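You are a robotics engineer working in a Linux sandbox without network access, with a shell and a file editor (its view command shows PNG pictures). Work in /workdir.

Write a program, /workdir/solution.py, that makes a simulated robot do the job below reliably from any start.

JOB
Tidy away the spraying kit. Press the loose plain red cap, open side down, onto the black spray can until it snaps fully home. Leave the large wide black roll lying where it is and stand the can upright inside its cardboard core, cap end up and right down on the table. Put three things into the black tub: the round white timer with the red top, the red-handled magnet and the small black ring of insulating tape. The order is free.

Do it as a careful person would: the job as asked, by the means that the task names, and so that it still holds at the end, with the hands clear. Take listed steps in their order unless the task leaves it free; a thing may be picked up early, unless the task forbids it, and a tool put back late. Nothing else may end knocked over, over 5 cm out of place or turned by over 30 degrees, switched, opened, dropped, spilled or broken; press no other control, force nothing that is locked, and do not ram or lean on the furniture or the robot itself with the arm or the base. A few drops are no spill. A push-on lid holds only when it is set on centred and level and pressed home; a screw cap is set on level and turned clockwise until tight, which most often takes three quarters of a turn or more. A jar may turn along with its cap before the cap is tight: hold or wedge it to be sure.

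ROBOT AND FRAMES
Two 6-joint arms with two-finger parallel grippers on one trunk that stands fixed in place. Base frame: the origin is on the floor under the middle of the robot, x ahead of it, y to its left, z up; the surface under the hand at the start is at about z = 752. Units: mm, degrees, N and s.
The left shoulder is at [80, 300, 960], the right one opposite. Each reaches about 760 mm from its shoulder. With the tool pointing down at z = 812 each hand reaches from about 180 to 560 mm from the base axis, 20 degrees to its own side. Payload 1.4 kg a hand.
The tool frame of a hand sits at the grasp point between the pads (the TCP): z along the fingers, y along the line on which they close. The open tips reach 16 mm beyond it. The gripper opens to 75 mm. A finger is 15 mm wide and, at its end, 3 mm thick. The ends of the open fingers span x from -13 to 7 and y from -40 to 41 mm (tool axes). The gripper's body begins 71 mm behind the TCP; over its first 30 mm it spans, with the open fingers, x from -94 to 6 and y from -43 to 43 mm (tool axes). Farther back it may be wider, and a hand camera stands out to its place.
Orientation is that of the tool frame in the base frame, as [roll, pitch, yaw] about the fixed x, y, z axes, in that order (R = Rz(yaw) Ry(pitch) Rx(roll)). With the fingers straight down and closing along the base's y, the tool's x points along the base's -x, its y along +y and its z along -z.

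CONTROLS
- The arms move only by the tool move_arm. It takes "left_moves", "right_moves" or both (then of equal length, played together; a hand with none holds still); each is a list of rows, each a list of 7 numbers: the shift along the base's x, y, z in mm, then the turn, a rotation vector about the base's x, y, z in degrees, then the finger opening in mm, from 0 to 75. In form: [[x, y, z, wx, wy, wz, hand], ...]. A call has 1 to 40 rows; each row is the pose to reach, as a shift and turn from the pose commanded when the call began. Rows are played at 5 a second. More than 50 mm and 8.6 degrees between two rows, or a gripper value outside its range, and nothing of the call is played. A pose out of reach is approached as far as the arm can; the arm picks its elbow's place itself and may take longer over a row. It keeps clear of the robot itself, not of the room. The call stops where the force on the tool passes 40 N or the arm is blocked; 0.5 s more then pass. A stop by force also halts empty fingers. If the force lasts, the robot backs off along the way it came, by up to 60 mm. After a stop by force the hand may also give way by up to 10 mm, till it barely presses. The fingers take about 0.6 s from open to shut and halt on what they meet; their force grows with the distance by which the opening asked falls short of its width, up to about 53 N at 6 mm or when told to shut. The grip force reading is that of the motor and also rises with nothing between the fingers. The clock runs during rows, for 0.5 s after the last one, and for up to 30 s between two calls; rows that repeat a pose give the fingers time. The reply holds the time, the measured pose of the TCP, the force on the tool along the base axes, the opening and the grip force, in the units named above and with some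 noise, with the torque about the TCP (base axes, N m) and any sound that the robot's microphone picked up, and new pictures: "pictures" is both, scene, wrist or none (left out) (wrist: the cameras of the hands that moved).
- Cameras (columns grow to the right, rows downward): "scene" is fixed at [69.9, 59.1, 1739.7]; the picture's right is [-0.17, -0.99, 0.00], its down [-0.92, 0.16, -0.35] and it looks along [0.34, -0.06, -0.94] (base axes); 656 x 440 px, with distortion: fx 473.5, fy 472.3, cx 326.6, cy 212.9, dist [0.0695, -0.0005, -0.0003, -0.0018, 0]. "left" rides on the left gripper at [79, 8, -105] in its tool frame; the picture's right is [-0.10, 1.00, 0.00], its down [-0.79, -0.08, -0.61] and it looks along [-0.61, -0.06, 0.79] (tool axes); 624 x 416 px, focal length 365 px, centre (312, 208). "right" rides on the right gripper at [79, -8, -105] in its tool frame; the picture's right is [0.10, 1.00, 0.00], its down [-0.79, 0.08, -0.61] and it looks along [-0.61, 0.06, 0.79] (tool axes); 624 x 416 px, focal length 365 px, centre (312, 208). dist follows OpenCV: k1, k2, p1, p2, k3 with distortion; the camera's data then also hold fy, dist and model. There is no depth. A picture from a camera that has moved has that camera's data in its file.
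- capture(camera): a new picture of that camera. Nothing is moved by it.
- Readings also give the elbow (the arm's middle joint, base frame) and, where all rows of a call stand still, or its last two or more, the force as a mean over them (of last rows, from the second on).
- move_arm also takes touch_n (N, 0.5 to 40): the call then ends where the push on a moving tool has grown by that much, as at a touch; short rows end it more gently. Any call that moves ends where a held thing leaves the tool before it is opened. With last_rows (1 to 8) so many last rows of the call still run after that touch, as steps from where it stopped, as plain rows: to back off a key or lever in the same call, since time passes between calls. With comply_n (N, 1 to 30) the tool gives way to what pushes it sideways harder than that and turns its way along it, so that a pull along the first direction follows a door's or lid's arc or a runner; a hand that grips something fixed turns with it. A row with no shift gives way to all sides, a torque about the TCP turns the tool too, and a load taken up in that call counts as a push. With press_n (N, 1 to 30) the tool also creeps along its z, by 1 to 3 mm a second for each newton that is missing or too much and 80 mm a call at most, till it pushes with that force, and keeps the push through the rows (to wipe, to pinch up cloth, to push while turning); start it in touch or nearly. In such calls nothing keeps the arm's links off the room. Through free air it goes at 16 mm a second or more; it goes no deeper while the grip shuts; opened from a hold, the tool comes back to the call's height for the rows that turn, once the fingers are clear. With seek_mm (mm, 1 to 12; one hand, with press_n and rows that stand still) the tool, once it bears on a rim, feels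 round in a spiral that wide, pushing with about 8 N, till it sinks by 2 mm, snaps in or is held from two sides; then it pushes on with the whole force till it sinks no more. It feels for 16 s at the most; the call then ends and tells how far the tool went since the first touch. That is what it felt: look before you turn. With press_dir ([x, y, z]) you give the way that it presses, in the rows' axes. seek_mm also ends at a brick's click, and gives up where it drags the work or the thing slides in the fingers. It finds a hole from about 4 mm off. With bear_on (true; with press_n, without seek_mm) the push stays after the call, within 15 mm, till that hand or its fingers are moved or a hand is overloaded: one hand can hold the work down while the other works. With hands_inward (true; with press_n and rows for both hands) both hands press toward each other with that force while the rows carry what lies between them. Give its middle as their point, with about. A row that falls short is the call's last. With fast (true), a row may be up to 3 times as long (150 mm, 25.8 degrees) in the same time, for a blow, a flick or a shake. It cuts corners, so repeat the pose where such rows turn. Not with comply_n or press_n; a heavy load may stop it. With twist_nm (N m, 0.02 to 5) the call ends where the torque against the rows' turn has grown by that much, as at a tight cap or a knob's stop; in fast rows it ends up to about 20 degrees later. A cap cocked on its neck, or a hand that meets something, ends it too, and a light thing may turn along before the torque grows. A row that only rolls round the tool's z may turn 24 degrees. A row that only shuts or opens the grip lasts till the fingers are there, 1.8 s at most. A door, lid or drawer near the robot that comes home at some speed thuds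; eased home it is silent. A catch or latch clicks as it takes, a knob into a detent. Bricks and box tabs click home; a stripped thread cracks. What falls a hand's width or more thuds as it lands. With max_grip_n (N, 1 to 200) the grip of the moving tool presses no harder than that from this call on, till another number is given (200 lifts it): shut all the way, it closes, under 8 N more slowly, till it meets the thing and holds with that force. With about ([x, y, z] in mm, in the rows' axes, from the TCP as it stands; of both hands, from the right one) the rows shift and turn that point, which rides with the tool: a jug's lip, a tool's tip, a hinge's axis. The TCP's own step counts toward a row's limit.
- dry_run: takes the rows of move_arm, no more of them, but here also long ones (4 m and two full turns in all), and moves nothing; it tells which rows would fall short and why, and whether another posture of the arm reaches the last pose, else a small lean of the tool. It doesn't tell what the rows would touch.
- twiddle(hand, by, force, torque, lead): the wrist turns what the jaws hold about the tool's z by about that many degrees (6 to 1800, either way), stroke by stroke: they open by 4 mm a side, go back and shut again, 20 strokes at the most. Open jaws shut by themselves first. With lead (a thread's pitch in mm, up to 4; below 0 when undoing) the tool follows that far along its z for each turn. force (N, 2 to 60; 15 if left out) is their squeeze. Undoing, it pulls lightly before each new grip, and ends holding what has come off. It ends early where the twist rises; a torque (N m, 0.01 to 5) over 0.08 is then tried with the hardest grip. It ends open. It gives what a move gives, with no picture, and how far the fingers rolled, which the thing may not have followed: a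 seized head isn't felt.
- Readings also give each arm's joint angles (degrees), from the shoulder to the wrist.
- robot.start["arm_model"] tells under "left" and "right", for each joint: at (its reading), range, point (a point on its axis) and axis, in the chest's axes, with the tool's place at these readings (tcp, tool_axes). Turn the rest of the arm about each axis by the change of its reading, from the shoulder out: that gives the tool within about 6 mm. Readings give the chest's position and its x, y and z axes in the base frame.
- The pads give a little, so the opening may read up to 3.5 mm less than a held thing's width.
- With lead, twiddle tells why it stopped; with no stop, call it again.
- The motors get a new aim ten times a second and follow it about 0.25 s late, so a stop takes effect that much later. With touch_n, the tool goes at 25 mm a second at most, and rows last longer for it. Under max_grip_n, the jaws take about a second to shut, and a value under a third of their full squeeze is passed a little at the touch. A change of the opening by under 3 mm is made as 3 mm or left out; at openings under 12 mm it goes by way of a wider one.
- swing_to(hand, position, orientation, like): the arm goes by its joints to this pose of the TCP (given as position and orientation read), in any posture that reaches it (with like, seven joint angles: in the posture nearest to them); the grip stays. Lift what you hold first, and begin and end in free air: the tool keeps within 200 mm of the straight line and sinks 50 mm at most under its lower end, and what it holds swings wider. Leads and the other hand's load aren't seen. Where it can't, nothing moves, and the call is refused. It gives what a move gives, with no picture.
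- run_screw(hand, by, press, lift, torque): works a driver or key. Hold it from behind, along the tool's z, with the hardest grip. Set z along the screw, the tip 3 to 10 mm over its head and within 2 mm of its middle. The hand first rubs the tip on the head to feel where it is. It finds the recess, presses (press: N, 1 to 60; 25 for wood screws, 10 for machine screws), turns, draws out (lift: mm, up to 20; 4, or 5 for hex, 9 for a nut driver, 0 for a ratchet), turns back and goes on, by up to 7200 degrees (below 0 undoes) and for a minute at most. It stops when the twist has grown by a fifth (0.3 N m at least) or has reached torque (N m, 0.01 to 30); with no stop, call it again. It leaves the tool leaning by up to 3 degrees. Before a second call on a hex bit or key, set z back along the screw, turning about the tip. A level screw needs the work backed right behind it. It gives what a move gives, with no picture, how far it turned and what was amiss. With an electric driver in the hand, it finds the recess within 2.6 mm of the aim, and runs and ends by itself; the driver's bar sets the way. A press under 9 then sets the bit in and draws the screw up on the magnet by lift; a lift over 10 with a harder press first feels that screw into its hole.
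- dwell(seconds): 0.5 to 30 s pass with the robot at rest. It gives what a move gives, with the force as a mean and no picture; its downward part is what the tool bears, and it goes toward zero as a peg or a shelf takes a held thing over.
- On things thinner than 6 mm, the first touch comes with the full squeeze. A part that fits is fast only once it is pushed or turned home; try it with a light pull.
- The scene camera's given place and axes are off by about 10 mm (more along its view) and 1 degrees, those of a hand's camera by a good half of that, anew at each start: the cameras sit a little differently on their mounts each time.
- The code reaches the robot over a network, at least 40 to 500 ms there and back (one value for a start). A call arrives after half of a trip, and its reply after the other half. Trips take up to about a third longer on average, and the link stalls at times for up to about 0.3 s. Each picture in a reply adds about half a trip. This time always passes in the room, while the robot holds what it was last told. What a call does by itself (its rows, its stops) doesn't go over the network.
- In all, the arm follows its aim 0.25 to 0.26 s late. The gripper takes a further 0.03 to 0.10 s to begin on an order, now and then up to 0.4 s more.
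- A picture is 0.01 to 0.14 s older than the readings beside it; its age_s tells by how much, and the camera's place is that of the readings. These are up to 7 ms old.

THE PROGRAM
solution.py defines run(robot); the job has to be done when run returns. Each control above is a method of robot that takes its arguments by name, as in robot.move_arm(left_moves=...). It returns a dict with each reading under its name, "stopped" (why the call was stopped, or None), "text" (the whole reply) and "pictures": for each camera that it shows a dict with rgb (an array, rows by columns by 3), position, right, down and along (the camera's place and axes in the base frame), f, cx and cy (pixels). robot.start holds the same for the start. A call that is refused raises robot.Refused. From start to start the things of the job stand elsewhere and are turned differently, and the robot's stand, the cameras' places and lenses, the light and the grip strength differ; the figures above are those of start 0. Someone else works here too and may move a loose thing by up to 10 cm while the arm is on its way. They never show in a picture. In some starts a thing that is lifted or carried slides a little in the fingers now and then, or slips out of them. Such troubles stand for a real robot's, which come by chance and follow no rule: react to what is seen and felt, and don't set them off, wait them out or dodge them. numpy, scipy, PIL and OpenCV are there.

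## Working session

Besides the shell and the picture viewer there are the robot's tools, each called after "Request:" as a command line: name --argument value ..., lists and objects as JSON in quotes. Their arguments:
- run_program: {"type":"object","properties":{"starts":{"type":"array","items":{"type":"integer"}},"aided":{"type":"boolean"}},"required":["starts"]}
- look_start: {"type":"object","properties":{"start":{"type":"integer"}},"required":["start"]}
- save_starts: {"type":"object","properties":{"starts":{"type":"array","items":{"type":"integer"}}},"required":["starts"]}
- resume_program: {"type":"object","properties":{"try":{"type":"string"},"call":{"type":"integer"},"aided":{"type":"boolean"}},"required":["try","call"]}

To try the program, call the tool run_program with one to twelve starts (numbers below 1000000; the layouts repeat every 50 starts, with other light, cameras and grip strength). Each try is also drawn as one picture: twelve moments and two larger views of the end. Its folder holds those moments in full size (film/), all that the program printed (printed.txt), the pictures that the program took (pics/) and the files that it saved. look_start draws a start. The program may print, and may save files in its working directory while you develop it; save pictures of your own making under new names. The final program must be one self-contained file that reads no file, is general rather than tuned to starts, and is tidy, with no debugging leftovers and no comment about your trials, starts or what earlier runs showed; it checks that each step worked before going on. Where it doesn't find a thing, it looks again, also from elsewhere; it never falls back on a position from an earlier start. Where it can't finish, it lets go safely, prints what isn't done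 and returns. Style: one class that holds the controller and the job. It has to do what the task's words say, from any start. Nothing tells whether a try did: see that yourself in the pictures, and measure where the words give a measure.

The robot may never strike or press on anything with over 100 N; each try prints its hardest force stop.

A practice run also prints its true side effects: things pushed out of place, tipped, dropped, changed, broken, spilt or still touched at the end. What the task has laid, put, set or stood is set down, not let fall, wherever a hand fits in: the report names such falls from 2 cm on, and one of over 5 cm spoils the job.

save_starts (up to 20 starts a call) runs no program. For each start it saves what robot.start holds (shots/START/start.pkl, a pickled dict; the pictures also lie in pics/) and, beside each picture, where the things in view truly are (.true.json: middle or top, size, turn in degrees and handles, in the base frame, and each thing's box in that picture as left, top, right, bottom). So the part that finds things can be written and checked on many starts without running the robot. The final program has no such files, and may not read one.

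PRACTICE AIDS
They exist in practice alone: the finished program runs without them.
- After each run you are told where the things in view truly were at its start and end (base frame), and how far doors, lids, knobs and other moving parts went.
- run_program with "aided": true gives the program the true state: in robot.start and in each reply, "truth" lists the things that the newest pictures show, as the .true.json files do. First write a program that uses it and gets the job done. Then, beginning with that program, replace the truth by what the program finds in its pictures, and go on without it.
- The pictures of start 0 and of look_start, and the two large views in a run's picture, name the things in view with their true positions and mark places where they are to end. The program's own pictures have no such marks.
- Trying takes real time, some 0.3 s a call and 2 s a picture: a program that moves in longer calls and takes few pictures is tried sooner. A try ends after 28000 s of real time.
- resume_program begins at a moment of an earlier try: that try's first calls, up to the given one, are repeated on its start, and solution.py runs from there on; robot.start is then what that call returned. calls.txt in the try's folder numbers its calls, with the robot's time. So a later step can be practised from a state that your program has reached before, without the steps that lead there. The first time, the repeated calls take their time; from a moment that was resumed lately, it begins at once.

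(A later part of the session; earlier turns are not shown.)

```bash
cd /workdir && cat src/p2.py
```

```text
# --------------------------------------------------------------------------------------- grasps

LOOSE = ("magnet", "tape", "timer")
NAMES = ("tub", "roll", "cap", "timer", "tape", "can", "magnet")
HOSTS = {"cap": "can", "magnet": "tub", "tape": "tub", "timer": "tub", "tub": "tub", "can": "roll"}
SQUEEZE = {"cap": 8, "can": 30, "timer": 20, "magnet": 25, "tape": 15, "tub": 25}
WEIGHT = {"cap": 0.2, "can": 3.5, "timer": 1.1, "magnet": 1.4, "tape": 0.3, "tub": 0}
SURE = {"tub": 0.55, "roll": 0.49, "cap": 0.55, "timer": 0.55, "tape": 0.55, "can": 0.47, "magnet": 0.49}
SIDE_HOLDS = {"cap": (33, 64, 75), "can": (105, 65, 75), "timer": (30, 62, 75), "magnet": (42, 24, 48)}  # Height, width, opening.
AMPLE = 15
TUB_HOME = 42
TUB_FAR = 610
FETCH_SPANS = ((600, 9), (588, 3), (570, 1), (550, 0))  # Each with its cost.
CLUTTER_TOP = TABLE + 55
MAP_CORNER, MAP_CELL, MAP_CELLS = np.array([-100.0, -900.0]), 5.0, (220, 360)


def grasps(name):
    """Ways to hold an upright thing: the tool's pose in its axes, the width held, the openings to take and leave it."""
    found = []
    for tilt in range(0, 85 if name == "can" else 75, 5):
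        cos, sin = math.cos(math.radians(tilt)), math.sin(math.radians(tilt))
        ahead, low = min(3, 4 + 6 * cos - 16 * sin), 5 + 16 * cos + 6 * sin
        below_top = min(52, (54 - (32 + ahead) * sin) / cos)
        ways = {"cap": [((ahead, 0, 33), 64, 75, 75, 0.25 * abs(tilt - 15))],
                "can": [((min(ahead, -1), 0, CAP_SEAT + 51 - below_top), 65, 75, 75, 0)],
                "timer": [((ahead, 0, 38), 62, 75, 71, 0), ((ahead, 0, 48), 62, 75, 71, 1)],
                "magnet": [((ahead, 0, 52), 24, 48, 36, 0), ((ahead, 0, 62), 24, 48, 36, 2)],
                "tape": [((max(-5, tilt / 6 - 11.5), side, low), 14, 38, 24, 0) for side in (-23.5, 23.5)]
                + [((ahead - 3, 0, low), 61, 75, 70, 0)]}[name]
        found += [Record(tool=leaning(place, 0, tilt), width=width, take=take, leave=leave, cost=cost + 0.06 * abs(tilt - 20),
                         lift=SHAPES["capped can" if name == "can" else name].height - place[2] + 38)
                  for place, width, take, leave, cost in ways]
    return sorted(found, key=lambda grasp: grasp.cost)


def side_grasps(name):
    """Ways to hold a thing that lies on its side, with the hand either way round."""
    height, width, opening = SIDE_HOLDS[name]
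    found = []
    for tilt, roll, back in box((50, 55, 60, 75, 80, 90, 105), (0, 180), (0, 4)):
        by_its_end = name == "can" and tilt < 75  # Or the cap would meet the palm.
        tool = leaning((0, 0, height + 41 * by_its_end), 0, tilt) @ pose((0, 0, -back), (0, 0, roll))
        found.append(Record(tool=tool, width=width, take=opening, leave=opening, lift=60, cost=back / 2 + 8 * by_its_end))
    return found


def side_rests(shape):
    """The poses of a round thing that lies on its side with its middle over the origin, and its x axis down."""
    rest = pose(turn=(0, 99 if shape is SHAPES["magnet"] else 90, 0)) @ pose((0, 0, -shape.height / 2))
    rest[2, 3] -= carry(rest, np.insert(shape.corners, 1, 0, axis=1))[:, 2].min()
    return [yawed((0, 0, 0), yaw) @ rest for yaw in range(0, 360, 15)]


def is_upright(placed):
    return placed[2, 2] > 0.7


def pinches():
    """Ways to hold the tub by its rim, with the fingers along the wall and sloping as it does."""
    tub, found = SHAPES["tub"], []
    for place, normal in zip(ring_points(tub, 19.6, tub.height - 5), tub.normals):
        corner = np.abs(normal).min() > 0.01
        for side, tilt in itertools.product((-1, 1), range(20, 75, 5)):
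            tip_depth = 16 * math.cos(math.radians(tilt)) + 6 * math.sin(math.radians(tilt))
            wall = yawed(place, math.degrees(math.atan2(normal[1], normal[0])) - 90 * side) @ pose(turn=(-8 * side, 0, 0))
            found.append(Record(tool=wall @ leaning((-4, 0, tip_depth - 10), 0, tilt), width=7, take=28, leave=28, lift=40,
                                cost=0.06 * tilt + 2 * corner))
    return found


def blend(first, last, share):
    """The pose that lies this share of the way from first to last."""
    result = first @ pose(turn=share * parts(inverse(first) @ last)[3:])
    result[:3, 3] = first[:3, 3] + share * (last[:3, 3] - first[:3, 3])
    return result


def step_count(first, last, shift, turn):
    return math.ceil(max(apart(first, last) / shift, np.linalg.norm(parts(inverse(first) @ last)[3:]) / turn, 1))


def amended(record, **changes):
    return Record(**{**vars(record), **changes})


def best_of(options):
    return max(filter(None, options), key=lambda option: option.score, default=None)


class Job:
    """The controller, what it knows of the table, and the steps of the job."""

    def __init__(self, robot):
        self.robot = robot
        self.readings = dict(robot.start)
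        self.openings = {hand: 75.0 for hand in SIDE}
        self.leads = {hand: np.zeros(6) for hand in SIDE}
        self.borne = {hand: 0.0 for hand in SIDE}
        self.mounts = {hand: camera_mount(hand) for hand in SIDE}
        self.finger_shots = {hand: [robot.start["pictures"][hand]] for hand in SIDE}
        self.mean, self.spread, self.values = np.zeros((3, 0))
        self.covariance = np.zeros((0, 0))
        self.errors = {hand: self.add_unknowns(ARM_MEAN, ARM_SPREAD) for hand in SIDE}
        self.errors["scene"] = self.add_unknowns(np.zeros(6), (8, 8, 15, 1, 1, 1))
        self.drifts = {hand: tool_drift(hand, self.joints(hand)) / START_DRIFT for hand in SIDE}
        self.home_ground = [place for hand in SIDE
                            for place in (robot.start[f"{hand}_position"][:2], arm_foot(hand)[:2] * (1, 1.5))]
        self.sightings, self.calibrated = [], set()
        self.things, self.stowed, self.lost, self.hunches, self.newest = {}, {}, {}, {}, {}
        self.load = self.active = self.working_on = self.tub_home = None
        self.first_look = self.open_table = None
        self.spare_spots = np.zeros((0, 3))
        self.relays, self.mishaps, self.alarms, self.searches = Counter(), Counter(), Counter(), Counter()
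        self.capped = self.snapped = False
        self.least_ease, self.least_gap = 5, 3
        self.estimate()

    # ------------------------------------------------------------------------------ estimating

    def add_unknowns(self, mean, spread):
        """Adds numbers to those that are estimated, and tells where they are kept."""
        first = len(self.mean)
        self.mean, self.values = np.append(self.mean, mean), np.append(self.values, mean)
        self.spread = np.append(self.spread, spread)
        known, self.covariance = self.covariance, np.diag(self.spread ** 2)
        self.covariance[:first, :first] = known
        return slice(first, len(self.mean))

    def note(self, name, placed, loose=5.0, sunk=0.5, shape=None):
        """Takes a thing to be at a new place, give or take loose mm along the table and sunk mm in height."""
        up = np.abs(placed[2, :3])
        spread = np.concatenate([loose + (sunk - loose) * up, 0.4 * sunk + loose * up * (name == "tub" or not is_upright(placed))])
        shape = shape or (self.things[name].shape if name in self.things else SHAPES[name])
        self.things[name] = Record(shape=shape, base=placed, at=self.add_unknowns(np.zeros(6), spread), sunk=sunk)

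    def lose(self, name):
        """Gives up a thing's place, and keeps in mind where it was last."""
        self.lost[name] = self.place_of(name)
        del self.things[name]

    def place_of(self, name):
        if self.load and self.load.name == name:
            return self.tool(self.load.hand) @ self.load.grip
        thing = self.things[name]
        return thing.base @ nudge(self.values[thing.at])

    def camera(self, view, errors=None):
        errors = self.values[self.errors[view.source]] if errors is None else errors
        if view.source == "scene":
            return view.given @ nudge(errors)
        return true_tool(view.source, view.joints, errors) @ self.mounts[view.source]

    def expect(self, view, thing):
        """A thing's pose before a camera, the unknowns that it depends on, and how it moves with them."""
        placed = inverse(self.camera(view)) @ thing.base @ nudge(self.values[thing.at])
        unknowns = np.r_[self.errors[view.source], thing.at]
        return placed, unknowns, np.hstack([-adjoint(inverse(placed)) @ view.motion, np.eye(6)])

    def estimate(self):
        """Brings all unknowns into line with all sightings; one that disagrees counts for less."""
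        for _ in range(2):
            information = np.diag(self.spread ** -2.0)
            pull = (self.mean - self.values) / self.spread ** 2
            for hand, rows in self.drifts.items():
                at = self.errors[hand]
                information[at, at] += rows.T @ rows
                pull[at] -= rows.T @ rows @ self.values[at]
            for view, thing, fit in self.sightings:
                placed, unknowns, motion = self.expect(view, thing)
                misfit = fit.rows @ parts(inverse(fit.placed) @ placed) + fit.misfit
                rows = fit.rows @ motion
                fit.weight = 1 / (1 + misfit @ misfit / 16) if hasattr(fit, "weight") else 1
                information[np.ix_(unknowns, unknowns)] += fit.weight * rows.T @ rows
                pull[unknowns] -= fit.weight * rows.T @ misfit
            self.covariance = np.linalg.inv(information)
            self.values = self.values + self.covariance @ pull

    # --------------------------------------------------------------------------------- looking

    def fit_mount(self, hand):
        """Finds how a hand's camera sits from the open fingers, dark in all of its pictures."""
        shots = self.finger_shots[hand]
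        picture = make_picture({**shots[0], "rgb": np.max([shot["rgb"] for shot in shots], axis=0)})
        edges = finger_edges(hand)

        def edges_at(placed):
            return some_edges(edges, in_view(picture, project(picture, carry(placed, edges.points))))

        covariance = np.diag([5, 5, 5, 0.5, 0.5, 0.5]) ** 2
        fits = [fit_outline(picture, edges_at, inverse(camera_mount(hand) @ pose((0, 0, depth))), covariance)
                for depth in range(-12, 13, 4)]
        self.mounts[hand] = inverse(best_of(fits).placed)

    def mask_hand(self, picture, hand):
        mount, opening = self.mounts[hand], self.readings[f"{hand}_opening"]
        pieces = hand_pieces(hand, opening)
        masks = np.array([cover(picture, carry(inverse(mount), piece), 5) for piece in pieces])
        body = masks[[piece[:, 2].max() < -60 for piece in pieces]].any(0)
        picture.on_hand, picture.free = True, ~masks.any(0)
        picture.jaws = Record(mask=~body, mount=mount, opening=opening)

    def mask_arms(self, picture, camera):
        cube = np.array(box((-42, 42), (-42, 42), (-42, 42)))
        for hand in SIDE:
            joints = self.joints(hand)
            frames = [inverse(camera) @ frame for frame in joint_frames(hand, joints)]
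            for one, other in zip(frames[:4], frames[1:5]):
                picture.free &= ~cover(picture, np.vstack([carry(one, cube), carry(other, cube)]), 3)
            tool = inverse(camera) @ self.tool(hand)
            if self.load and self.load.hand == hand:
                picture.free &= ~cover(picture, carry(tool @ self.load.grip, self.things[self.load.name].shape.skin), 4)
            for piece in (np.vstack(hand_pieces(hand, self.openings[hand]) + [box((-140, 0), (-35, 35), (-135, -205))]),
                          np.array(box((-20, 100), (-18, 18), (-105, -140)))):
                picture.free &= ~cover(picture, carry(tool, piece), 4)

    def take_view(self, source, shrink=1):
        """A new picture, without the robot's own parts, and the view that it was taken from."""
        shot = self.robot.capture(camera=source)["pictures"][source]
        picture = make_picture(shot, shrink)
        view = Record(source=source, given=picture.placed, joints=None if source == "scene" else self.joints(source))
        if source == "scene":
            self.mask_arms(picture, self.camera(view))
        else:
            if len(self.finger_shots[source]) < 4 and self.readings[f"{source}_opening"] > 74.6:
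                self.finger_shots[source].append(shot)
                self.fit_mount(source)
            self.mask_hand(picture, source)
        errors, back = self.values[self.errors[source]], inverse(self.camera(view))
        view.motion = np.column_stack([parts(back @ self.camera(view, errors + step)) * 50
                                       for step in np.eye(len(errors)) / 50])
        return picture, view

    def edge_finder(self, picture, camera, name, shape, places=None, oval=0):
        """A function that gives the edges of a thing that are in view, for any pose before the camera."""
        places = places or {other: self.place_of(other) for other in self.things}
        others = [(self.things[other].shape, inverse(place) @ camera) for other, place in places.items()
                  if other != name]

        def edges_at(placed):
            edges = shape_edges(shape, inverse(placed)[:3, 3])
            edges.points *= 1 + oval * (1 - edges.points[:, 2:] / shape.height) * (1, -1, 0)
            points = carry(placed, edges.points)
            shown = edges_in_view(picture, points, (edges.kinds == RED) & (name == "can"))
            if picture.on_hand:
                shown &= ~behind_stand(carry(camera, points), camera[:3, 3])
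            for other, to_other in others:
                if shown.any():
                    shown[shown] = ~hides(other, carry(to_other, points[shown]), to_other[:3, 3])
            edges_at.share = shown.mean()
            return some_edges(edges, shown)

        return edges_at

    def track(self, picture, view, name):
        """Looks for a thing where it should be: True if it is there, False if not, None if out of view."""
        thing = self.things[name]
        expected, unknowns, motion = self.expect(view, thing)
        covariance = motion @ self.covariance[np.ix_(unknowns, unknowns)] @ motion.T
        up = np.abs(thing.base[2, :3])
        slack = np.diag([*(3 - 2 * up), *(0.5 + 1.5 * up)])
        edges_at = self.edge_finder(picture, self.camera(view), name, thing.shape)
        edges_at(expected)
        share = edges_at.share
        vague = np.trace(covariance[:3, :3]) > 15 ** 2
        fit = share > (0.5 if vague else 0.2) and fit_outline(picture, edges_at, expected, covariance + slack ** 2)
        self.trace("track", view.source, name, share, fit, picture, edges_at, expected)
        if not fit or fit.score < (0.3 if name == "can" else 0.35) or vague and fit.strict < 0.4:
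            return False if share > 0.5 else None
        misfit = fit.rows @ parts(inverse(fit.placed) @ expected) + fit.misfit
        if misfit @ np.linalg.solve(fit.rows @ covariance @ fit.rows.T + np.eye(6), misfit) > 30:
            if share < 0.4:
< truncated lines 275-303 >
... None
        still, wide, swung = (to_grip @ np.diag(spread) ** 2 @ to_grip.T
                              for spread in ((2, 1, 2, 0.7, 1, 1), (6, 1, 6, 1, 8, 3), (1.5, 0.7, 1.5, 0.3, 4, 0.3)))
        others = [(load.grip, wide)]
        if load.name == "can":  # It hangs plumb unless it was knocked.
            still = np.diag((0.7, 0.7, 1.5, 0.15, 0.15, 0.5)) ** 2
            others = [(pose(turn=(0, lean, 0)) @ load.grip, swung) for lean in (-10, 10, -20, 20)]
        slides = [(load.grip @ pose((0, 0, -slide)), still + np.diag((2, 0, 25, 0, 0, 0))) for slide in (8, 20, 32)]
        best = None
        for grip, covariance in [(load.grip, still)] + slides + others:
            fit = fit_outline(picture, edges_at, to_camera @ grip, covariance)
            best = fit if fit and (not best or fit.score > best.score + 0.1) else best
        self.trace("load", load.hand, load.name, edges_at.share, best, picture, edges_at, to_camera @ load.grip)
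        if not best or best.score < 0.26:
            return False
        load.grip = inverse(to_camera) @ best.placed
        return load.name != "can" or bool((load.grasp.tool @ load.grip)[2, 2] > math.cos(math.radians(6)))

    def search(self, picture, view, name, shape, rests, near=None):
        """The best places on the table, or on the bare cloth near a pose, for a thing of this shape in a picture."""
        camera, step = self.camera(view), 9 if name == "tub" else 5
        places = np.array(box(np.arange(40, 900, step), np.arange(-850, 850, step), [TABLE]))
        places = places[np.min([np.linalg.norm(places - arm_foot(hand), axis=1) for hand in SIDE], axis=0) < 900]
        pixels = project(picture, carry(inverse(camera), places + (0, 0, shape.height / 2)))
        places = places[((pixels > 0) & (pixels < picture.free.shape[::-1])).all(1)]
        for other in set(self.things) - {name} - ({"tub", "roll"} if name not in ("tub", "roll") else set()):
            places = places[np.linalg.norm(places - self.place_of(other)[:3, 3], axis=1) > 40]
        if near is not None and self.open_table is not None:
            places = places[(np.linalg.norm((places - near[:3, 3])[:, :2], axis=1) < 280) & (self.clutter_gap(places) > 0)]
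        if not len(places):
            return []
        scores, choices = sweep(picture, camera, shape, rests, places)
        edges_at, found = self.edge_finder(picture, camera, name, shape), []
        for _ in range(4):
            best = scores.argmax()
            rough = scores[best]
            scores[np.linalg.norm(places - places[best], axis=1) < 35] = 0
            placed = shifted(rests[choices[best]], places[best])
            up = np.abs(placed[2, :3])
            fit = fit_outline(picture, edges_at, inverse(camera) @ placed, np.diag([*(5 + 3 * up), *(1 + 5 * up)]) ** 2)
            if fit:
                found.append(Record(placed=placed, fit=fit, score=(rough + fit.strict * math.sqrt(edges_at.share)) / 2))
        self.trace("search", name, [(f.placed[:2, 3], round(f.score, 2)) for f in found])
        return sorted(found, key=lambda candidate: -candidate.score)

    def accept(self, view, name, shape, candidate):
        turn = parts(inverse(candidate.placed) @ self.camera(view) @ candidate.fit.placed)[3:]
        placed = candidate.placed @ pose(turn=turn * np.abs(candidate.placed[2, :3]))
        self.note(name, placed, loose=30, sunk=8 if name in LOOSE and self.in_tub(placed) else 0.5, shape=shape)
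        self.sightings.append((view, self.things[name], candidate.fit))
        self.searches[name] = 0
        self.estimate()

    def trace(self, *args):
        pass

    # ---------------------------------------------------------------------------------- moving

    def joints(self, hand):
        roll, pitch, yaw = self.readings[f"{hand}_orientation"]
        return solve_joints(hand, yawed(self.readings[f"{hand}_position"], yaw)
                            @ pose(turn=(0, pitch, 0)) @ pose(turn=(roll, 0, 0)))

    def tool(self, hand):
        return true_tool(hand, self.joints(hand), self.values[self.errors[hand]])

    def posture(self, hand, tool):
        return read_joints(hand, tool, self.values[self.errors[hand]])

    def send(self, hand, rows, **options):
        self.active = hand
        rows = [[float(number) for number in (*row, self.openings[hand])] for row in rows]
        reply = self.robot.move_arm(**{f"{hand}_moves": rows}, **options)
        self.readings.update(reply)
        self.snapped |= self.working_on == "cap" and "snap" in reply["text"].partition("heard:")[2]
        return reply

    def glide(self, hand, goal, pace=30, bear=None):
        """Moves the tool straight to a pose, and meanwhile takes up the force to bear; below zero it presses down.

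        The joints are soft and stick, so each aim is led by what the force and the friction hold it back.
        """
        def aim(joints, lead, force):
            return joint_frames(hand, joints + joint_stick(joints) * lead + joint_give(hand, joints) * force)[-1]

        start, before = self.tool(hand), self.borne[hand]
        bear = before if bear is None else bear
        count = max(step_count(start, goal, pace / 1.5, pace / 9), math.ceil(abs(bear - before) / 2)) + 1
        shares = np.arange(1, count + 1) / count
        steps = [(tamed(self.posture(hand, blend(start, goal, share))), before + share * (bear - before))
                 for share in shares ** 2 * (3 - 2 * shares)]
        for first in range(0, count, 32):
            joints, lead, force = self.joints(hand), self.leads[hand], self.borne[hand]
            frames = [aim(joints, lead, force)]
            for posture, force in steps[first:first + 32]:
                joints, lead = posture, np.clip(lead + (posture - joints) / 0.15, -1, 1)
                last, frame = frames[-1], aim(joints, lead, force)
                frames += [blend(last, frame, share) for share in np.linspace(0, 1, step_count(last, frame, 49, 8.4) + 1)[1:]]
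            reply = self.send(hand, [[*(frame - frames[0])[:3, 3], *parts(frame @ inverse(frames[0]))[3:]]
                                     for frame in frames[1:]])
            self.leads[hand], self.borne[hand] = (0 * lead, max(force, 0)) if reply["stopped"] else (lead, force)
            self.trace("glide", hand, goal, reply)
            self.check_grip(reply["stopped"])
            if reply["stopped"]:
                raise RuntimeError(f"the {hand} hand was {reply['stopped']}")

    def miss(self, hand, goal, rise=0.5):
        """How far the tool, or the foot of what it holds, is from a goal. Height counts by the share rise."""
        tool, point = self.tool(hand), self.load.grip[:3, 3] if self.load and self.load.name != "tub" else np.zeros(3)
        shift, turn = carry(goal, point) - carry(tool, point), parts(inverse(tool) @ goal)[3:]
        return np.linalg.norm([*shift * (1, 1, rise), *turn * (0.7, 0.7, 0.3)])

    def settle(self, hand, goal, within):
        """Corrects what is left over from a move."""
        for _ in range(6):
            miss = self.miss(hand, goal)
            if miss < within:
                break
            self.glide(hand, blend(self.tool(hand), goal, 0.75 if miss < 5 else 1), pace=15)

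    def lower(self, hand, goal, within=2.5):
        """Goes down to a pose in steps, short ones while off the line, and tells how far above it the tool ends."""
        patience, held_back = 8, 0
        for _ in range(25):
            above, off = self.tool(hand)[2, 3] - goal[2, 3], self.miss(hand, goal, rise=0) > within
            patience -= off
            step = raised(goal, max(0, above - (4 if off and patience > 0 else 16 if above < 70 else 30)))
            self.glide(hand, step, pace=20)
            short = self.tool(hand)[2, 3] - step[2, 3]
            held_back = max(0, held_back + short - 1.5)
            pushed = self.readings[f"{hand}_wrist_force"][2] + self.borne[hand] > 5.5
            if held_back > (3 if pushed else 13) or self.miss(hand, goal, rise=0) > 13:
                break
            if step[2, 3] == goal[2, 3] and short < 3.5:
                break
        return self.tool(hand)[2, 3] - goal[2, 3]

    def lift(self, hand, height):
        """Goes straight up, the first part in short steps."""
        start = self.tool(hand)
        for step in [step for step in (8, 22) if step < height - 5] + [height]:
            self.glide(hand, raised(start, step), pace=25)

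    def set_fingers(self, hand, opening, force=200):
        if opening != self.openings[hand] or not opening:
            self.openings[hand] = opening
            self.send(hand, np.zeros((2 if opening else 4, 6)), max_grip_n=force)

    def check_grip(self, stopped):
        load = self.load
        if load and ("left the tool" in (stopped or "")
                     or self.readings[f"{load.hand}_opening"] < load.width - max(2, 0.25 * load.width)):
            self.lose(load.name)
            self.load, self.borne[load.hand] = None, 0
            raise RuntimeError(f"the {load.name} has slipped from the fingers")

    # -------------------------------------------------------------------------------- planning

    def solids(self, without=()):
        """Shapes and inverse poses of the things that are to be kept clear of."""
        held = self.load and self.load.name
        solids = [(thing.shape, inverse(self.place_of(name))) for name, thing in self.things.items()
                  if name != held and name not in without]
        if "tub" in self.things and held != "tub" and "tub" not in without:
            solids += [(thing.shape, inverse(self.place_of("tub") @ thing.base)) for thing in self.stowed.values()]
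        return solids

    def clutter_gap(self, points):
        cells = np.clip(((points[:, :2] - MAP_CORNER) / MAP_CELL).round().astype(int), 0, np.array(MAP_CELLS) - 1)
        return np.hypot(self.open_table[cells[:, 0], cells[:, 1]], np.maximum(points[:, 2] - CLUTTER_TOP, 0))

    def within_bounds(self, tool):
        """Whether a pose lies over the ground of the job or toward the robot. Farther out, there may be tall things."""
        places = [*map(self.place_of, self.things), *self.lost.values()]
        corners = np.array([*self.home_ground, *(placed[:2, 3] for placed in places)], np.float32)
        return cv2.pointPolygonTest(cv2.convexHull(corners), tuple(tool[:2, 3]), True) > -60

    def room(self, hand, tool, balls, solids, wary=False):
        """The least gap between an arm, with these balls on its tool, and the table, the things and the stand."""
        _, _, elbow, wrist, *_ = joint_frames(hand, self.posture(hand, tool))
        points = np.vstack([carry(tool, balls[:, :3]), np.linspace(wrist[:3, 3], elbow[:3, 3], 9)[:6]])
        radii = np.append(balls[:, 3], (46, 42, 40, 40, 40, 40))
        gaps = points[:, 2] - TABLE - radii
        least = (gaps if wary else np.where(radii > 0, gaps, 3 * gaps)).min()
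        least = min(least, (stand_gap(points) - radii).min() + 6 * wary)
        if self.open_table is not None:
            least = min(least, max((self.clutter_gap(points) - radii).min(), 0 if wary else 5))
        for shape, to_shape in solids:
            if np.linalg.norm(carry(to_shape, tool[:3, 3])[:2]) < shape.reach + 2.2 * shape.height + 100:
                least = min(least, (distance(shape, shape.shadow, carry(to_shape, points)) - radii).min())
        return least

    def balls(self, hand):
        """The balls of a hand as it is now, with what it holds."""
        balls = hand_balls(hand, self.readings[f"{hand}_opening"], self.mounts[hand])
        if self.load and self.load.hand == hand:
            skin = carry(self.load.grip, self.things[self.load.name].shape.skin)
            balls = np.vstack([balls, np.column_stack([skin, np.zeros(len(skin))])])
        return balls

    def route(self, hand, goal):
        """Poses that lead to a goal: straight up, across as low as there is room for, and straight down."""
        start, balls, solids = self.tool(hand), self.balls(hand), self.solids()
        lifts = (0, 15, 30, 50, 75, 100, 130, 165, 200, 240)
        middle = blend(start, goal, 0.5)
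        turn = yawed((0, 0, 0), bearing(hand, middle[:3, 3]))
        bends = [shifted(middle, carry(turn, np.array(offset)))
                 for offset in box((-140, -70, 0, 70, 140), (-100, 0, 100), (0, 50, 100, 160, 220))]
        poses = [raised(end, lift) for end in (start, goal) for lift in lifts] + list(filter(self.within_bounds, bends))
        ups, downs = range(len(lifts)), range(len(lifts), 2 * len(lifts))
        ways = list(itertools.product(ups, downs)) + list(itertools.product(ups, range(2 * len(lifts), len(poses)), downs))
        spots = [frame[:3, 3].tolist() for frame in poses]
        ways.sort(key=lambda way: lifts[way[0]] + lifts[way[-1] - len(lifts)] + 30 * len(way)
                  + sum(math.dist(spots[a], spots[b]) for a, b in zip(way, way[1:])))
        known = {}

        def plain_room(frame):
            ease = 6 + 4 * joint_room(self.posture(hand, frame))
            return ease if ease < -30 else min(ease, self.room(hand, frame, balls, solids, wary=True))

        def pose_room(frame):
            # Near a cramped end, it is enough if the way gets no tighter.
            return plain_room(frame) + max([0] + [lack for end, lack in ends if apart(frame, end) < 130])

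        def leg_room(a, b):
            if (a, b) not in known:
                count = step_count(poses[a], poses[b], 15, 5) if a != b else 0
                shares = sorted(np.linspace(0, 1, count + 1), key=lambda share: abs(share - 0.5))
                least = math.inf
                for share in shares:
                    least = min(least, pose_room(blend(poses[a], poses[b], share)))
                    if least < 6:
                        break
                known[a, b] = least
            return known[a, b]

        ends = [(end, 9 - plain_room(end)) for end in (start, goal)]
        for margin in (22, 12, 6) if hand in self.calibrated else (45, 25):
            for way in ways:
                if (all(leg_room(a, a) >= margin for a in way)
                        and all(leg_room(a, b) >= margin for a, b in zip(way, way[1:]))):
                    return [poses[a] for a in way if a not in (0, len(lifts))] + [goal]
        return None

    def travel(self, hand, goal):
        poses = self.route(hand, goal)
        if not poses:
            raise RuntimeError(f"the {hand} hand finds no free way")
        for frame in poses:
            self.glide(hand, frame, pace=36 if self.load else 46)

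    def park(self, hand, swing=0):
        """Draws an arm back and up, out of the scene camera's way."""
        foot = yawed(arm_foot(hand), -SIDE[hand] * swing)
        goal = foot @ leaning((195, 0, 100), 0, 22)
        if apart(self.tool(hand), goal) > 40:
            self.travel(hand, goal)
        if not (self.load and self.load.hand == hand):
            self.set_fingers(hand, 75)
```

```bash
cd /workdir && sed -n 270,306p src/p2.py
```

```text
        if not fit or fit.score < (0.3 if name == "can" else 0.35) or vague and fit.strict < 0.4:
            return False if share > 0.5 else None
        misfit = fit.rows @ parts(inverse(fit.placed) @ expected) + fit.misfit
        if misfit @ np.linalg.solve(fit.rows @ covariance @ fit.rows.T + np.eye(6), misfit) > 30:
            if share < 0.4:
                return None
            self.note(name, self.place_of(name), loose=8, sunk=thing.sunk)
        self.sightings.append((view, self.things[name], fit))
        self.estimate()
        return True

    def look(self, source):
        """Takes a picture and tells, for each thing, whether it shows where it should."""
        picture, view = self.take_view(source)
        held = self.load and self.load.name
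        order = [name for name in ("roll", "cap", "timer", "tape", "tub", "magnet", "can") if name in self.things]
        seen = {held: self.check_load(picture)} if held and source == self.load.hand else {}
        for _ in range(2):
            seen.update({name: self.track(picture, view, name) for name in order if name != held and not seen.get(name)})
            if source in self.calibrated:
                break
        self.newest[source] = picture, view
        return seen

    def check_load(self, picture):
        """Measures how the held thing sits in the fingers: True if well, False if not, None if it is hidden."""
        load, shape = self.load, self.things[self.load.name].shape
        to_camera, to_grip = inverse(self.mounts[load.hand]), adjoint(inverse(load.grip))
        # The cap's open end goes oval in a grip.
        oval = max(0, 65 - self.readings[f"{load.hand}_opening"]) / 86 if load.name == "cap" else 0
        edges_at = self.edge_finder(picture, self.tool(load.hand) @ self.mounts[load.hand], load.name, shape, oval=oval)
        edges_at(to_camera @ load.grip)
        if edges_at.share < 0.3:
            return None
        still, wide, swung = (to_grip @ np.diag(spread) ** 2 @ to_grip.T
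                              for spread in ((2, 1, 2, 0.7, 1, 1), (6, 1, 6, 1, 8, 3), (1.5, 0.7, 1.5, 0.3, 4, 0.3)))
        others = [(load.grip, wide)]
```

```bash
cd /workdir && sed -n 1,340p src/p3.py
```

```text
    def reach(self, hand, grasp, position, opening, lift, solids, memo):
        """The best heading for a grasp of a thing at this position, with a score; None if there is none."""
        key = (hand, grasp.tool.tobytes(), position.tobytes(), opening)
        if key not in memo:
            if (hand, opening) not in memo:
                memo[hand, opening] = hand_balls(hand, opening, self.mounts[hand])
            best = None
            for swing in sorted(range(-96, 97, 12), key=abs):
                if best and best.score >= AMPLE - 0.05 * abs(swing) - best.strain:
                    break
                heading = bearing(hand, position) + swing
                tool = yawed(position, heading) @ grasp.tool
                ease = joint_room(self.posture(hand, tool))
                ease = ease > self.least_ease and min(ease, joint_room(self.posture(hand, raised(tool, lift))))
                gap = ease > self.least_ease and self.room(hand, tool, memo[hand, opening], solids)
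                if gap >= self.least_gap:
                    strain = 0.25 * max(0, 22 - ease)
                    score = min(gap, AMPLE) - 0.05 * abs(swing) - strain
                    if not best or score > best.score:
                        best = Record(heading=heading, score=score, gap=gap, strain=strain * (swing == 0))
            memo[key] = best
        return memo[key]

    def plan_move(self, name, source, spots, solids, memo, held=None):
        """The best hand, grasp and headings for carrying a thing from source, or from nowhere, to one of the spots."""
        best, held = None, held or self.load
        ways = [(held.grasp, held.hand)] if held else itertools.product(grasps(name), SIDE)
        for grasp, hand in ways if spots else ():
            if best and best.score >= AMPLE - grasp.cost - spots[0].cost:
                break
            take = Record(score=AMPLE) if source is None else self.reach(hand, grasp, source, grasp.take, grasp.lift, solids, memo)
            for spot in spots if take else ():
                if best and best.score >= take.score - grasp.cost - spot.cost:
                    break
                highest = spot.position + (0, 0, spot.slack)
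                leave = self.reach(hand, grasp, highest, grasp.leave, spot.lift - spot.slack, solids, memo)
                score = leave and min(take.score, leave.score) - grasp.cost - spot.cost
                if leave and (not best or score > best.score):
                    best = Record(name=name, hand=hand, grasp=grasp, source=source, take=take, spot=spot,
                                  leave=leave, score=score)
        return best

    def spot_on(self, host, offset, lift, cost=0.0, slack=0):
        """A place to put a thing, tied to the thing that is to carry it. The hand may let go slack mm above it."""
        offset = np.array(offset, float)
        return Record(host=host, offset=offset, lift=lift, cost=cost, slack=slack, rest=pose(),
                      position=carry(self.place_of(host), offset) if host else offset)

    def goal_spots(self, name):
        """Where a thing is to end, best first."""
        if name == "cap":
            return [self.spot_on("can", (0, 0, CAP_SEAT), 50)]
        if name == "can":
            return [self.spot_on("roll", (0, 0, 0), 75)]
        inside = {other: thing.base[:3, 3] for other, thing in self.stowed.items()}
        radius, spots = SHAPES[name].radius, []
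        if name != "tape" and "tape" in inside:
            top = inside["tape"] + (0, 0, SHAPES["tape"].height)
            offsets = [(top + (x, y, 0), math.hypot(x, y) / 3 + 6 * (name == "magnet"))
                       for x, y, _ in box((-6, 0, 6), (-6, 0, 6), (0,))]
        else:
            offsets = []
        # The floor holds two of the things with ease, so the timer goes onto the flat ring.
        for x, y, z in box(range(-48, 49, 8), range(-16, 17, 8), (TUB_FLOOR,)):
            if inside or abs(x) >= (40 if name == "magnet" else 16):
                offsets.append((np.array([x, y, z]), 6 * (name == "timer")))
        for offset, cost in offsets:
            gaps = [73 - abs(offset[0]) - radius, 46 - abs(offset[1]) - radius]
            gaps += [math.dist(offset[:2], place[:2]) - radius - SHAPES[other].radius for other, place in inside.items()
                     if place[2] + SHAPES[other].height > offset[2] + 5]
            if min(gaps) > 1:
                spots += [self.spot_on("tub", offset, 98 - offset[2], cost + max(0, 11 - min(gaps)) + extra, slack)
                          for slack, extra in ((8, 0), (28, 22))]
        return sorted(spots, key=lambda spot: spot.cost)

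    def first_spots(self):
        """The spots for the magnet in the empty tub, rated also by the room that they leave for the ring."""
        spots = self.goal_spots("magnet")
        for end in (-1, 1):
            self.stowed["magnet"] = Record(shape=SHAPES["magnet"], base=pose((42 * end, 0, TUB_FLOOR)))
            ring = self.plan_move("tape", None, self.goal_spots("tape"), self.solids(LOOSE), {})
            del self.stowed["magnet"]
            for spot in spots:
                spot.cost += (spot.offset[0] * end > 0) * (1.5 * max(0, 7 - ring.score) if ring else 30)
        return sorted(spots, key=lambda spot: spot.cost)

    def can_take(self, name, position, solids):
        """Whether some hand has room to take a thing from this position."""
        memo = {}
        ways = (self.reach(hand, grasp, position, grasp.take, grasp.lift, solids, memo) for grasp in grasps(name) for hand in SIDE)
        return any(way and way.score > 5 for way in ways)

    def table_spots(self, name, solids):
        """Free places on the cloth for putting a thing down meanwhile, the roomiest first."""
        places = self.spare_spots
        gaps = self.clutter_gap(places)
        for shape, to_shape in solids:
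            gaps = np.minimum(gaps, distance(shape, shape.shadow, carry(to_shape, places)))
        gaps, spots = gaps - SHAPES[name].radius, []
        for i in np.argsort(-gaps):
            if gaps[i] > 12 and all(math.dist(places[i], spot.position) > 45 for spot in spots):
                spots.append(self.spot_on(None, places[i], 30, 0.1 * max(0, 45 - gaps[i])))
        return spots

    def plan(self, name):
        """The next move for a thing: to its goal, or to a place on the table from where that goes better."""
        solids, memo = self.solids([name]), {}
        goals = self.first_spots() if name == "magnet" and not self.stowed else self.goal_spots(name)
        if not self.plan_move(name, None, goals, solids, memo):
            return None
        source = self.place_of(name)[:3, 3]
        best = self.plan_move(name, source, goals, solids, memo)
        if self.relays[name] < 3 and not (best and best.score > AMPLE - 6):
            for spot in self.table_spots(name, solids):
                first = self.plan_move(name, source, [spot], solids, memo)
                second = first and self.plan_move(name, spot.position, goals, solids, memo)
                if second:
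                    detour = math.dist(source, spot.position) + math.dist(spot.position, second.spot.position)
                    first.score = min(first.score + 2, second.score) - 2 - 0.003 * detour - 3 * self.relays[name]
                    best = first if not best or first.score > best.score else best
        return best

    def rate_hold(self, way, placed, solids):
        """How well a hand and grasp suit a thing that lies just so; False if they don't."""
        tool = placed @ way.grasp.tool
        ease = min(joint_room(self.posture(way.hand, raised(tool, lift))) for lift in (0, way.grasp.lift))
        balls = hand_balls(way.hand, way.grasp.take, self.mounts[way.hand])
        gap = ease > self.least_ease and self.room(way.hand, tool, balls, solids)
        return gap >= self.least_gap and 10 + min(gap, AMPLE) - 0.25 * max(0, 22 - ease) - way.grasp.cost

    def plan_righting(self, name):
        """A move that stands a fallen thing on the table again, or first lays it the way round that this needs."""
        solids, memo = self.solids([name]), {}
        spots = self.table_spots(name, solids)[:10]
        ways = [Record(grasp=grasp, hand=hand) for grasp in side_grasps(name) for hand in SIDE]
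        uprights = [plan for way in ways if (plan := self.plan_move(name, None, spots, solids, memo, way))]

        def standing_up(placed):
            return best_of(amended(plan, score=plan.score + rating)
                           for plan in uprights if (rating := self.rate_hold(plan, placed, solids)))

        best = standing_up(self.place_of(name))
        if best or self.relays[name] > 5:
            return best
        takes = [(way, rating) for way in ways if (rating := self.rate_hold(way, self.place_of(name), solids))]
        plans = []
        for spot, rest in itertools.product(spots, side_rests(self.things[name].shape)):
            end = shifted(rest, spot.position)
            skin = carry(end, self.things[name].shape.skin)
            clear = all(distance(shape, shape.shadow, carry(to_shape, skin)).min() > AMPLE for shape, to_shape in solids)
            then = takes and clear and self.clutter_gap(skin).min() > AMPLE and standing_up(end)
            plans += [amended(way, name=name, spot=amended(spot, rest=rest), leave=Record(heading=0),
                              score=then.score + min(take, leave) - spot.cost)
                      for way, take in takes if then and (leave := self.rate_hold(way, end, solids))]
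        return best_of(plans)

    def lane_gaps(self, lane, name, placed):
        """The gaps between a thing and the balls that the tub and the hand sweep in a slide."""
        shape = self.things[name].shape
        return distance(shape, shape.shadow, carry(inverse(placed), lane[..., :3])) - lane[..., 3]

    def movable(self):
        return [name for name in (*LOOSE, "cap", "can")
                if name in self.things and is_upright(self.place_of(name)) and not self.is_done(name)]

    def is_stuck(self, name):
        return not self.can_take(name, self.place_of(name)[:3, 3], self.solids([name]))

    def plan_slide(self, ends, homeward=False):
        """The best hand, pinch and end for sliding the tub, of these ends with their costs."""
        tub, movable = self.place_of("tub"), self.movable()
        solids, fixed = self.solids(movable), self.solids([*movable, "tub"])
        skin = np.column_stack([SHAPES["tub"].skin, np.zeros(len(SHAPES["tub"].skin))])
        plans, stuck = [], set(filter(self.is_stuck, movable))
        for hand in SIDE if ends else ():
            balls, options, chosen = hand_balls(hand, 28, self.mounts[hand]), [], []
            farthest = max([tub] + [end for end, _ in ends], key=lambda end: math.dist(end[:3, 3], arm_foot(hand)))
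            for pinch in pinches():
                ease = joint_room(self.posture(hand, farthest @ pinch.tool))
                gap = ease > self.least_ease - 2 and self.room(hand, tub @ pinch.tool, balls, solids)
                if gap >= self.least_gap:
                    options.append((min(gap, 8) - pinch.cost - 0.3 * max(0, 22 - ease), pinch))
            for score, pinch in sorted(options, key=lambda option: -option[0]):
                if len(chosen) < 8 and all(apart(pinch.tool, other.tool) > 15 for other in chosen):
                    chosen.append(pinch)
                    swept = np.vstack([skin, np.column_stack([carry(pinch.tool, balls[:, :3]), balls[:, 3]])])
                    plans += [self.judge_slide(hand, pinch, end, swept, fixed, score - cost, homeward) for end, cost in ends]
        return best_of(plan for plan in plans if plan and stuck.isdisjoint(plan.blockers))

    def judge_slide(self, hand, pinch, end, swept, fixed, score, homeward):
        """Rates one way of sliding the tub; None if it is out of reach or something is in the way for good.

        Nothing may get much nearer than it is at the outset, or than it was at the tub's own place.
        """
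        tub, skin = self.place_of("tub"), len(SHAPES["tub"].skin)
        frames = [blend(tub, end, share) for share in np.linspace(0, 1, step_count(tub, end, 20, 5) + 1)]
        if min(joint_room(self.posture(hand, frame @ pinch.tool)) for frame in frames) < self.least_ease - 2:
            return None
        lane = np.array([np.column_stack([carry(frame, swept[:, :3]), swept[:, 3]]) for frame in frames])
        gaps = [self.clutter_gap(lane.reshape(-1, 4)).reshape(len(frames), -1) + 8]
        gaps += [distance(shape, shape.shadow, carry(to_shape, lane[..., :3])) for shape, to_shape in fixed]
        gaps = np.minimum((np.array(gaps) - swept[:, 3]).min(2), AMPLE)
        squeeze = (np.minimum(gaps[:, 0], gaps[:, -1] if homeward else AMPLE) - gaps.min(1)).max()
        if squeeze > 7:
            return None
        near = {name: self.lane_gaps(lane, name, self.place_of(name)) for name in self.movable()}
        blockers = [name for name, gaps in near.items()
                    if gaps[:, skin:].min() < AMPLE or gaps.min() < min(AMPLE, gaps[0, :skin].min() - 2)]
        return Record(name="tub", hand=hand, grasp=pinch, end=end, lane=lane, blockers=blockers,
                      score=score - 0.5 * squeeze - 3 * len(blockers))

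    def plan_fetch(self):
        """A slide that brings the tub near enough for a hand to reach its floor."""
        tub, ends = self.place_of("tub"), []
        for hand, swing, (span, cost) in itertools.product(SIDE, range(-12, 13, 2), FETCH_SPANS):
            heading = yawed((*arm_foot(hand)[:2], TABLE), bearing(hand, tub[:3, 3]) + swing)
            end = shifted(tub, carry(heading, np.array([span, 0, 0])) - tub[:3, 3])
            if span < span_to(tub) - 12:
                ends.append((end, cost + apart(tub, end) / 25 + 3 * (apart(tub, end) > TUB_HOME - 5)))
        return self.plan_slide(sorted(ends, key=lambda entry: entry[1])[:45])

    def plan_shift(self, name):
        """A slide that takes the tub away from a thing that can't be taken beside it."""
        tub, source, solids = self.place_of("tub"), self.place_of(name)[:3, 3], self.solids([name, "tub"])
        if not self.is_stuck(name) or not self.can_take(name, source, solids):
            return None
        ends = [shifted(tub, yawed((0, 0, 0), heading)[:3, 0] * length)
                for length, heading in itertools.product((30, 55, 85), range(0, 360, 30))]
        return self.plan_slide([(end, apart(tub, end) / 25 + max(0, span_to(end) - 580) / 6) for end in ends
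                                if self.can_take(name, source, solids + [(SHAPES["tub"], inverse(end))])])

    def plan_return(self):
        """A slide that takes the tub back to where it stood, or nearly."""
        tub, home = self.place_of("tub"), self.tub_home
        ends = [(shifted(home, (tub - home)[:3, 3] * short / apart(tub, home)), short / 4) for short in (10, 22, 33)]
        return best_of(self.plan_slide([end], homeward=True) for end in ends)

    def plan_clearing(self, slide):
        """A move that takes a thing out of the way of a slide, or from where it can't be taken afterwards."""
        for name in sorted(self.movable(), key=lambda name: name not in slide.blockers):
            solids, source = self.solids([name]), self.place_of(name)[:3, 3]
            later = self.solids([name, "tub"]) + [(SHAPES["tub"], inverse(slide.end))]
            if name not in slide.blockers and (name not in LOOSE or self.can_take(name, source, later)):
                continue
            spots = [spot for spot in self.table_spots(name, solids)
                     if self.lane_gaps(slide.lane, name, pose(spot.position)).min() > 28
                     and self.can_take(name, spot.position, later)]
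            if (name == "can" and self.snapped and "roll" in self.things
                    and self.lane_gaps(slide.lane, name, self.place_of("roll")).min() > AMPLE):
                spots = self.goal_spots(name) + [amended(spot, cost=spot.cost + 6) for spot in spots]
            plan = self.relays[name] < 5 and self.plan_move(name, source, spots, solids, {})
            if plan:
                return plan
        return None

    def viewpoint(self, hand, name, near):
        """A pose close to near from which the hand's camera sees most of a thing."""
        picture = amended(self.newest[hand][0])
        self.mask_hand(picture, hand)
        balls, solids, best = self.balls(hand), self.solids(), (0, None)
        places = {other: self.place_of(other) for other in self.things}
        turn = yawed((0, 0, 0), yaw_of(near))
        offsets = box((80, 40, 0, -40, -80, -130, -190, -250, -310), (0, -60, 60, -130, 130), (0, 30, 60, 110))
        for offset in sorted(offsets, key=np.linalg.norm):
            tool, cost = shifted(near, carry(turn, np.array(offset))), np.linalg.norm(offset) / 700
            if (best[0] < 1 - cost and self.within_bounds(tool) and joint_room(self.posture(hand, tool)) > 4
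                    and self.room(hand, tool, balls, solids, wary=True) > 22):
                if self.load:
                    places[self.load.name] = tool @ self.load.grip
                camera = tool @ self.mounts[hand]
                edges_at = self.edge_finder(picture, camera, name, self.things[name].shape, places)
                edges_at(inverse(camera) @ places[name])
                best = max(best, (edges_at.share - cost, tool), key=lambda entry: entry[0])
        return best[1]

    # ------------------------------------------------------------------------------- surveying

    def missing(self):
        return [name for name in NAMES if name not in {**self.things, **self.stowed} and not (name == "cap" and self.capped)]

    def find_missing(self, picture, view):
        """Searches a picture for the things whose place isn't known."""
        for name in self.missing():
            shape = SHAPES["capped can" if name == "can" and self.capped else name]
            yaws = yaw_of(self.lost.get(name, pose())) + np.arange(-84, 90, 12) if name == "tub" else [0]
            rests = [yawed((0, 0, 0), yaw) for yaw in yaws]
            found = self.search(picture, view, name, SHAPES["whole can"] if shape is SHAPES["can"] else shape, rests)
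            if name in self.lost and name in SIDE_HOLDS and shape is not SHAPES["can"]:
                lying = self.search(picture, view, name, shape, side_rests(shape), near=self.lost[name])[:1]
                if lying and lying[0].score > max([SURE[name]] + [candidate.score + 0.05 for candidate in found]):
                    found = lying
            if name == "cap" and "timer" in self.missing():
                found = self.sort_red_discs(picture, view, found)
            unsorted = name == "timer" and "cap" in self.missing() and not self.searches["cap"]
            if found and not unsorted and found[0].score > SURE[name] - 0.04 * min(2, self.searches[name]):
                self.accept(view, name, shape, found[0])
            elif view.source == "scene":
                self.hunches[name] = [candidate.placed for candidate in found[:3]]

    def sort_red_discs(self, picture, view, found):
        """Of the cap and the timer's top, the cap is the wider one and is red down to the table."""
        discs = [disc for disc in self.search(picture, view, "timer", SHAPES["timer"], [pose()]) if disc.score > 0.5]
        pairs = [(cap, disc) for cap in found for disc in discs if apart(cap.placed, disc.placed) < 30]
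        if len(discs) < 2:
            return []
        pairs.sort(key=lambda pair: pair[1].score - pair[0].score - 2 * pair[1].fit.swell)
        return [cap for cap, _ in pairs]

    def mark_clutter(self, picture, view):
        """Marks in a picture what else is on the table, and the cloth between the things of the job."""
        to_camera = inverse(self.camera(view))
        known = ~picture.free
        for name, thing in self.things.items():
            known |= cover(picture, carry(to_camera @ self.place_of(name), thing.shape.skin), picture.focal[0] / 70)
        grey = cv2.GaussianBlur(picture.rgb.mean(2), (0, 0), 1)
        slope = np.hypot(cv2.Sobel(grey, -1, 1, 0), cv2.Sobel(grey, -1, 0, 1)) / 8
        rough = ((slope > 0.045 * (grey + 0.3)) | (grey < 0.3) | picture.layers[RED][1]) & ~known
        feet = np.array([self.place_of(name)[:3, 3] for name in self.things])
        between = cover(picture, carry(to_camera, feet), picture.focal[0] / 42) & picture.free
        self.first_look = picture, view, np.dstack([rough, between]).astype(np.float32)
        self.home_ground += list(feet[:, :2])

    def map_clutter(self):
        """Lays those marks onto the table, as the scene camera's place is known by now."""
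        picture, view, marks = self.first_look
        cells = np.array(box(*map(range, MAP_CELLS), (0,))) * MAP_CELL + (*MAP_CORNER, TABLE)
        cells = cells.reshape(*MAP_CELLS, 3)
        clutter, between = look_up(marks, project(picture, carry(inverse(self.camera(view)), cells))).transpose(2, 0, 1)
        self.open_table = cv2.distanceTransform((clutter < 0.4).astype(np.uint8), cv2.DIST_L2, 5) * MAP_CELL
        self.spare_spots = cells[::3, ::3][between[::3, ::3] > 0.99]
        self.trace("map", clutter >= 0.4)

    def in_tub(self, placed):
        return "tub" in self.things and (np.abs(carry(inverse(self.place_of("tub")), placed[:3, 3])[:2]) < (80, 52)).all()

    def can_put_right(self, name):
        """Whether a thing that has dropped into the tub can be taken up again and set down properly."""
        return (not self.load and name in self.things and is_upright(self.place_of(name)) and 0 < self.mishaps[name] < 4
                and self.plan(name))
```

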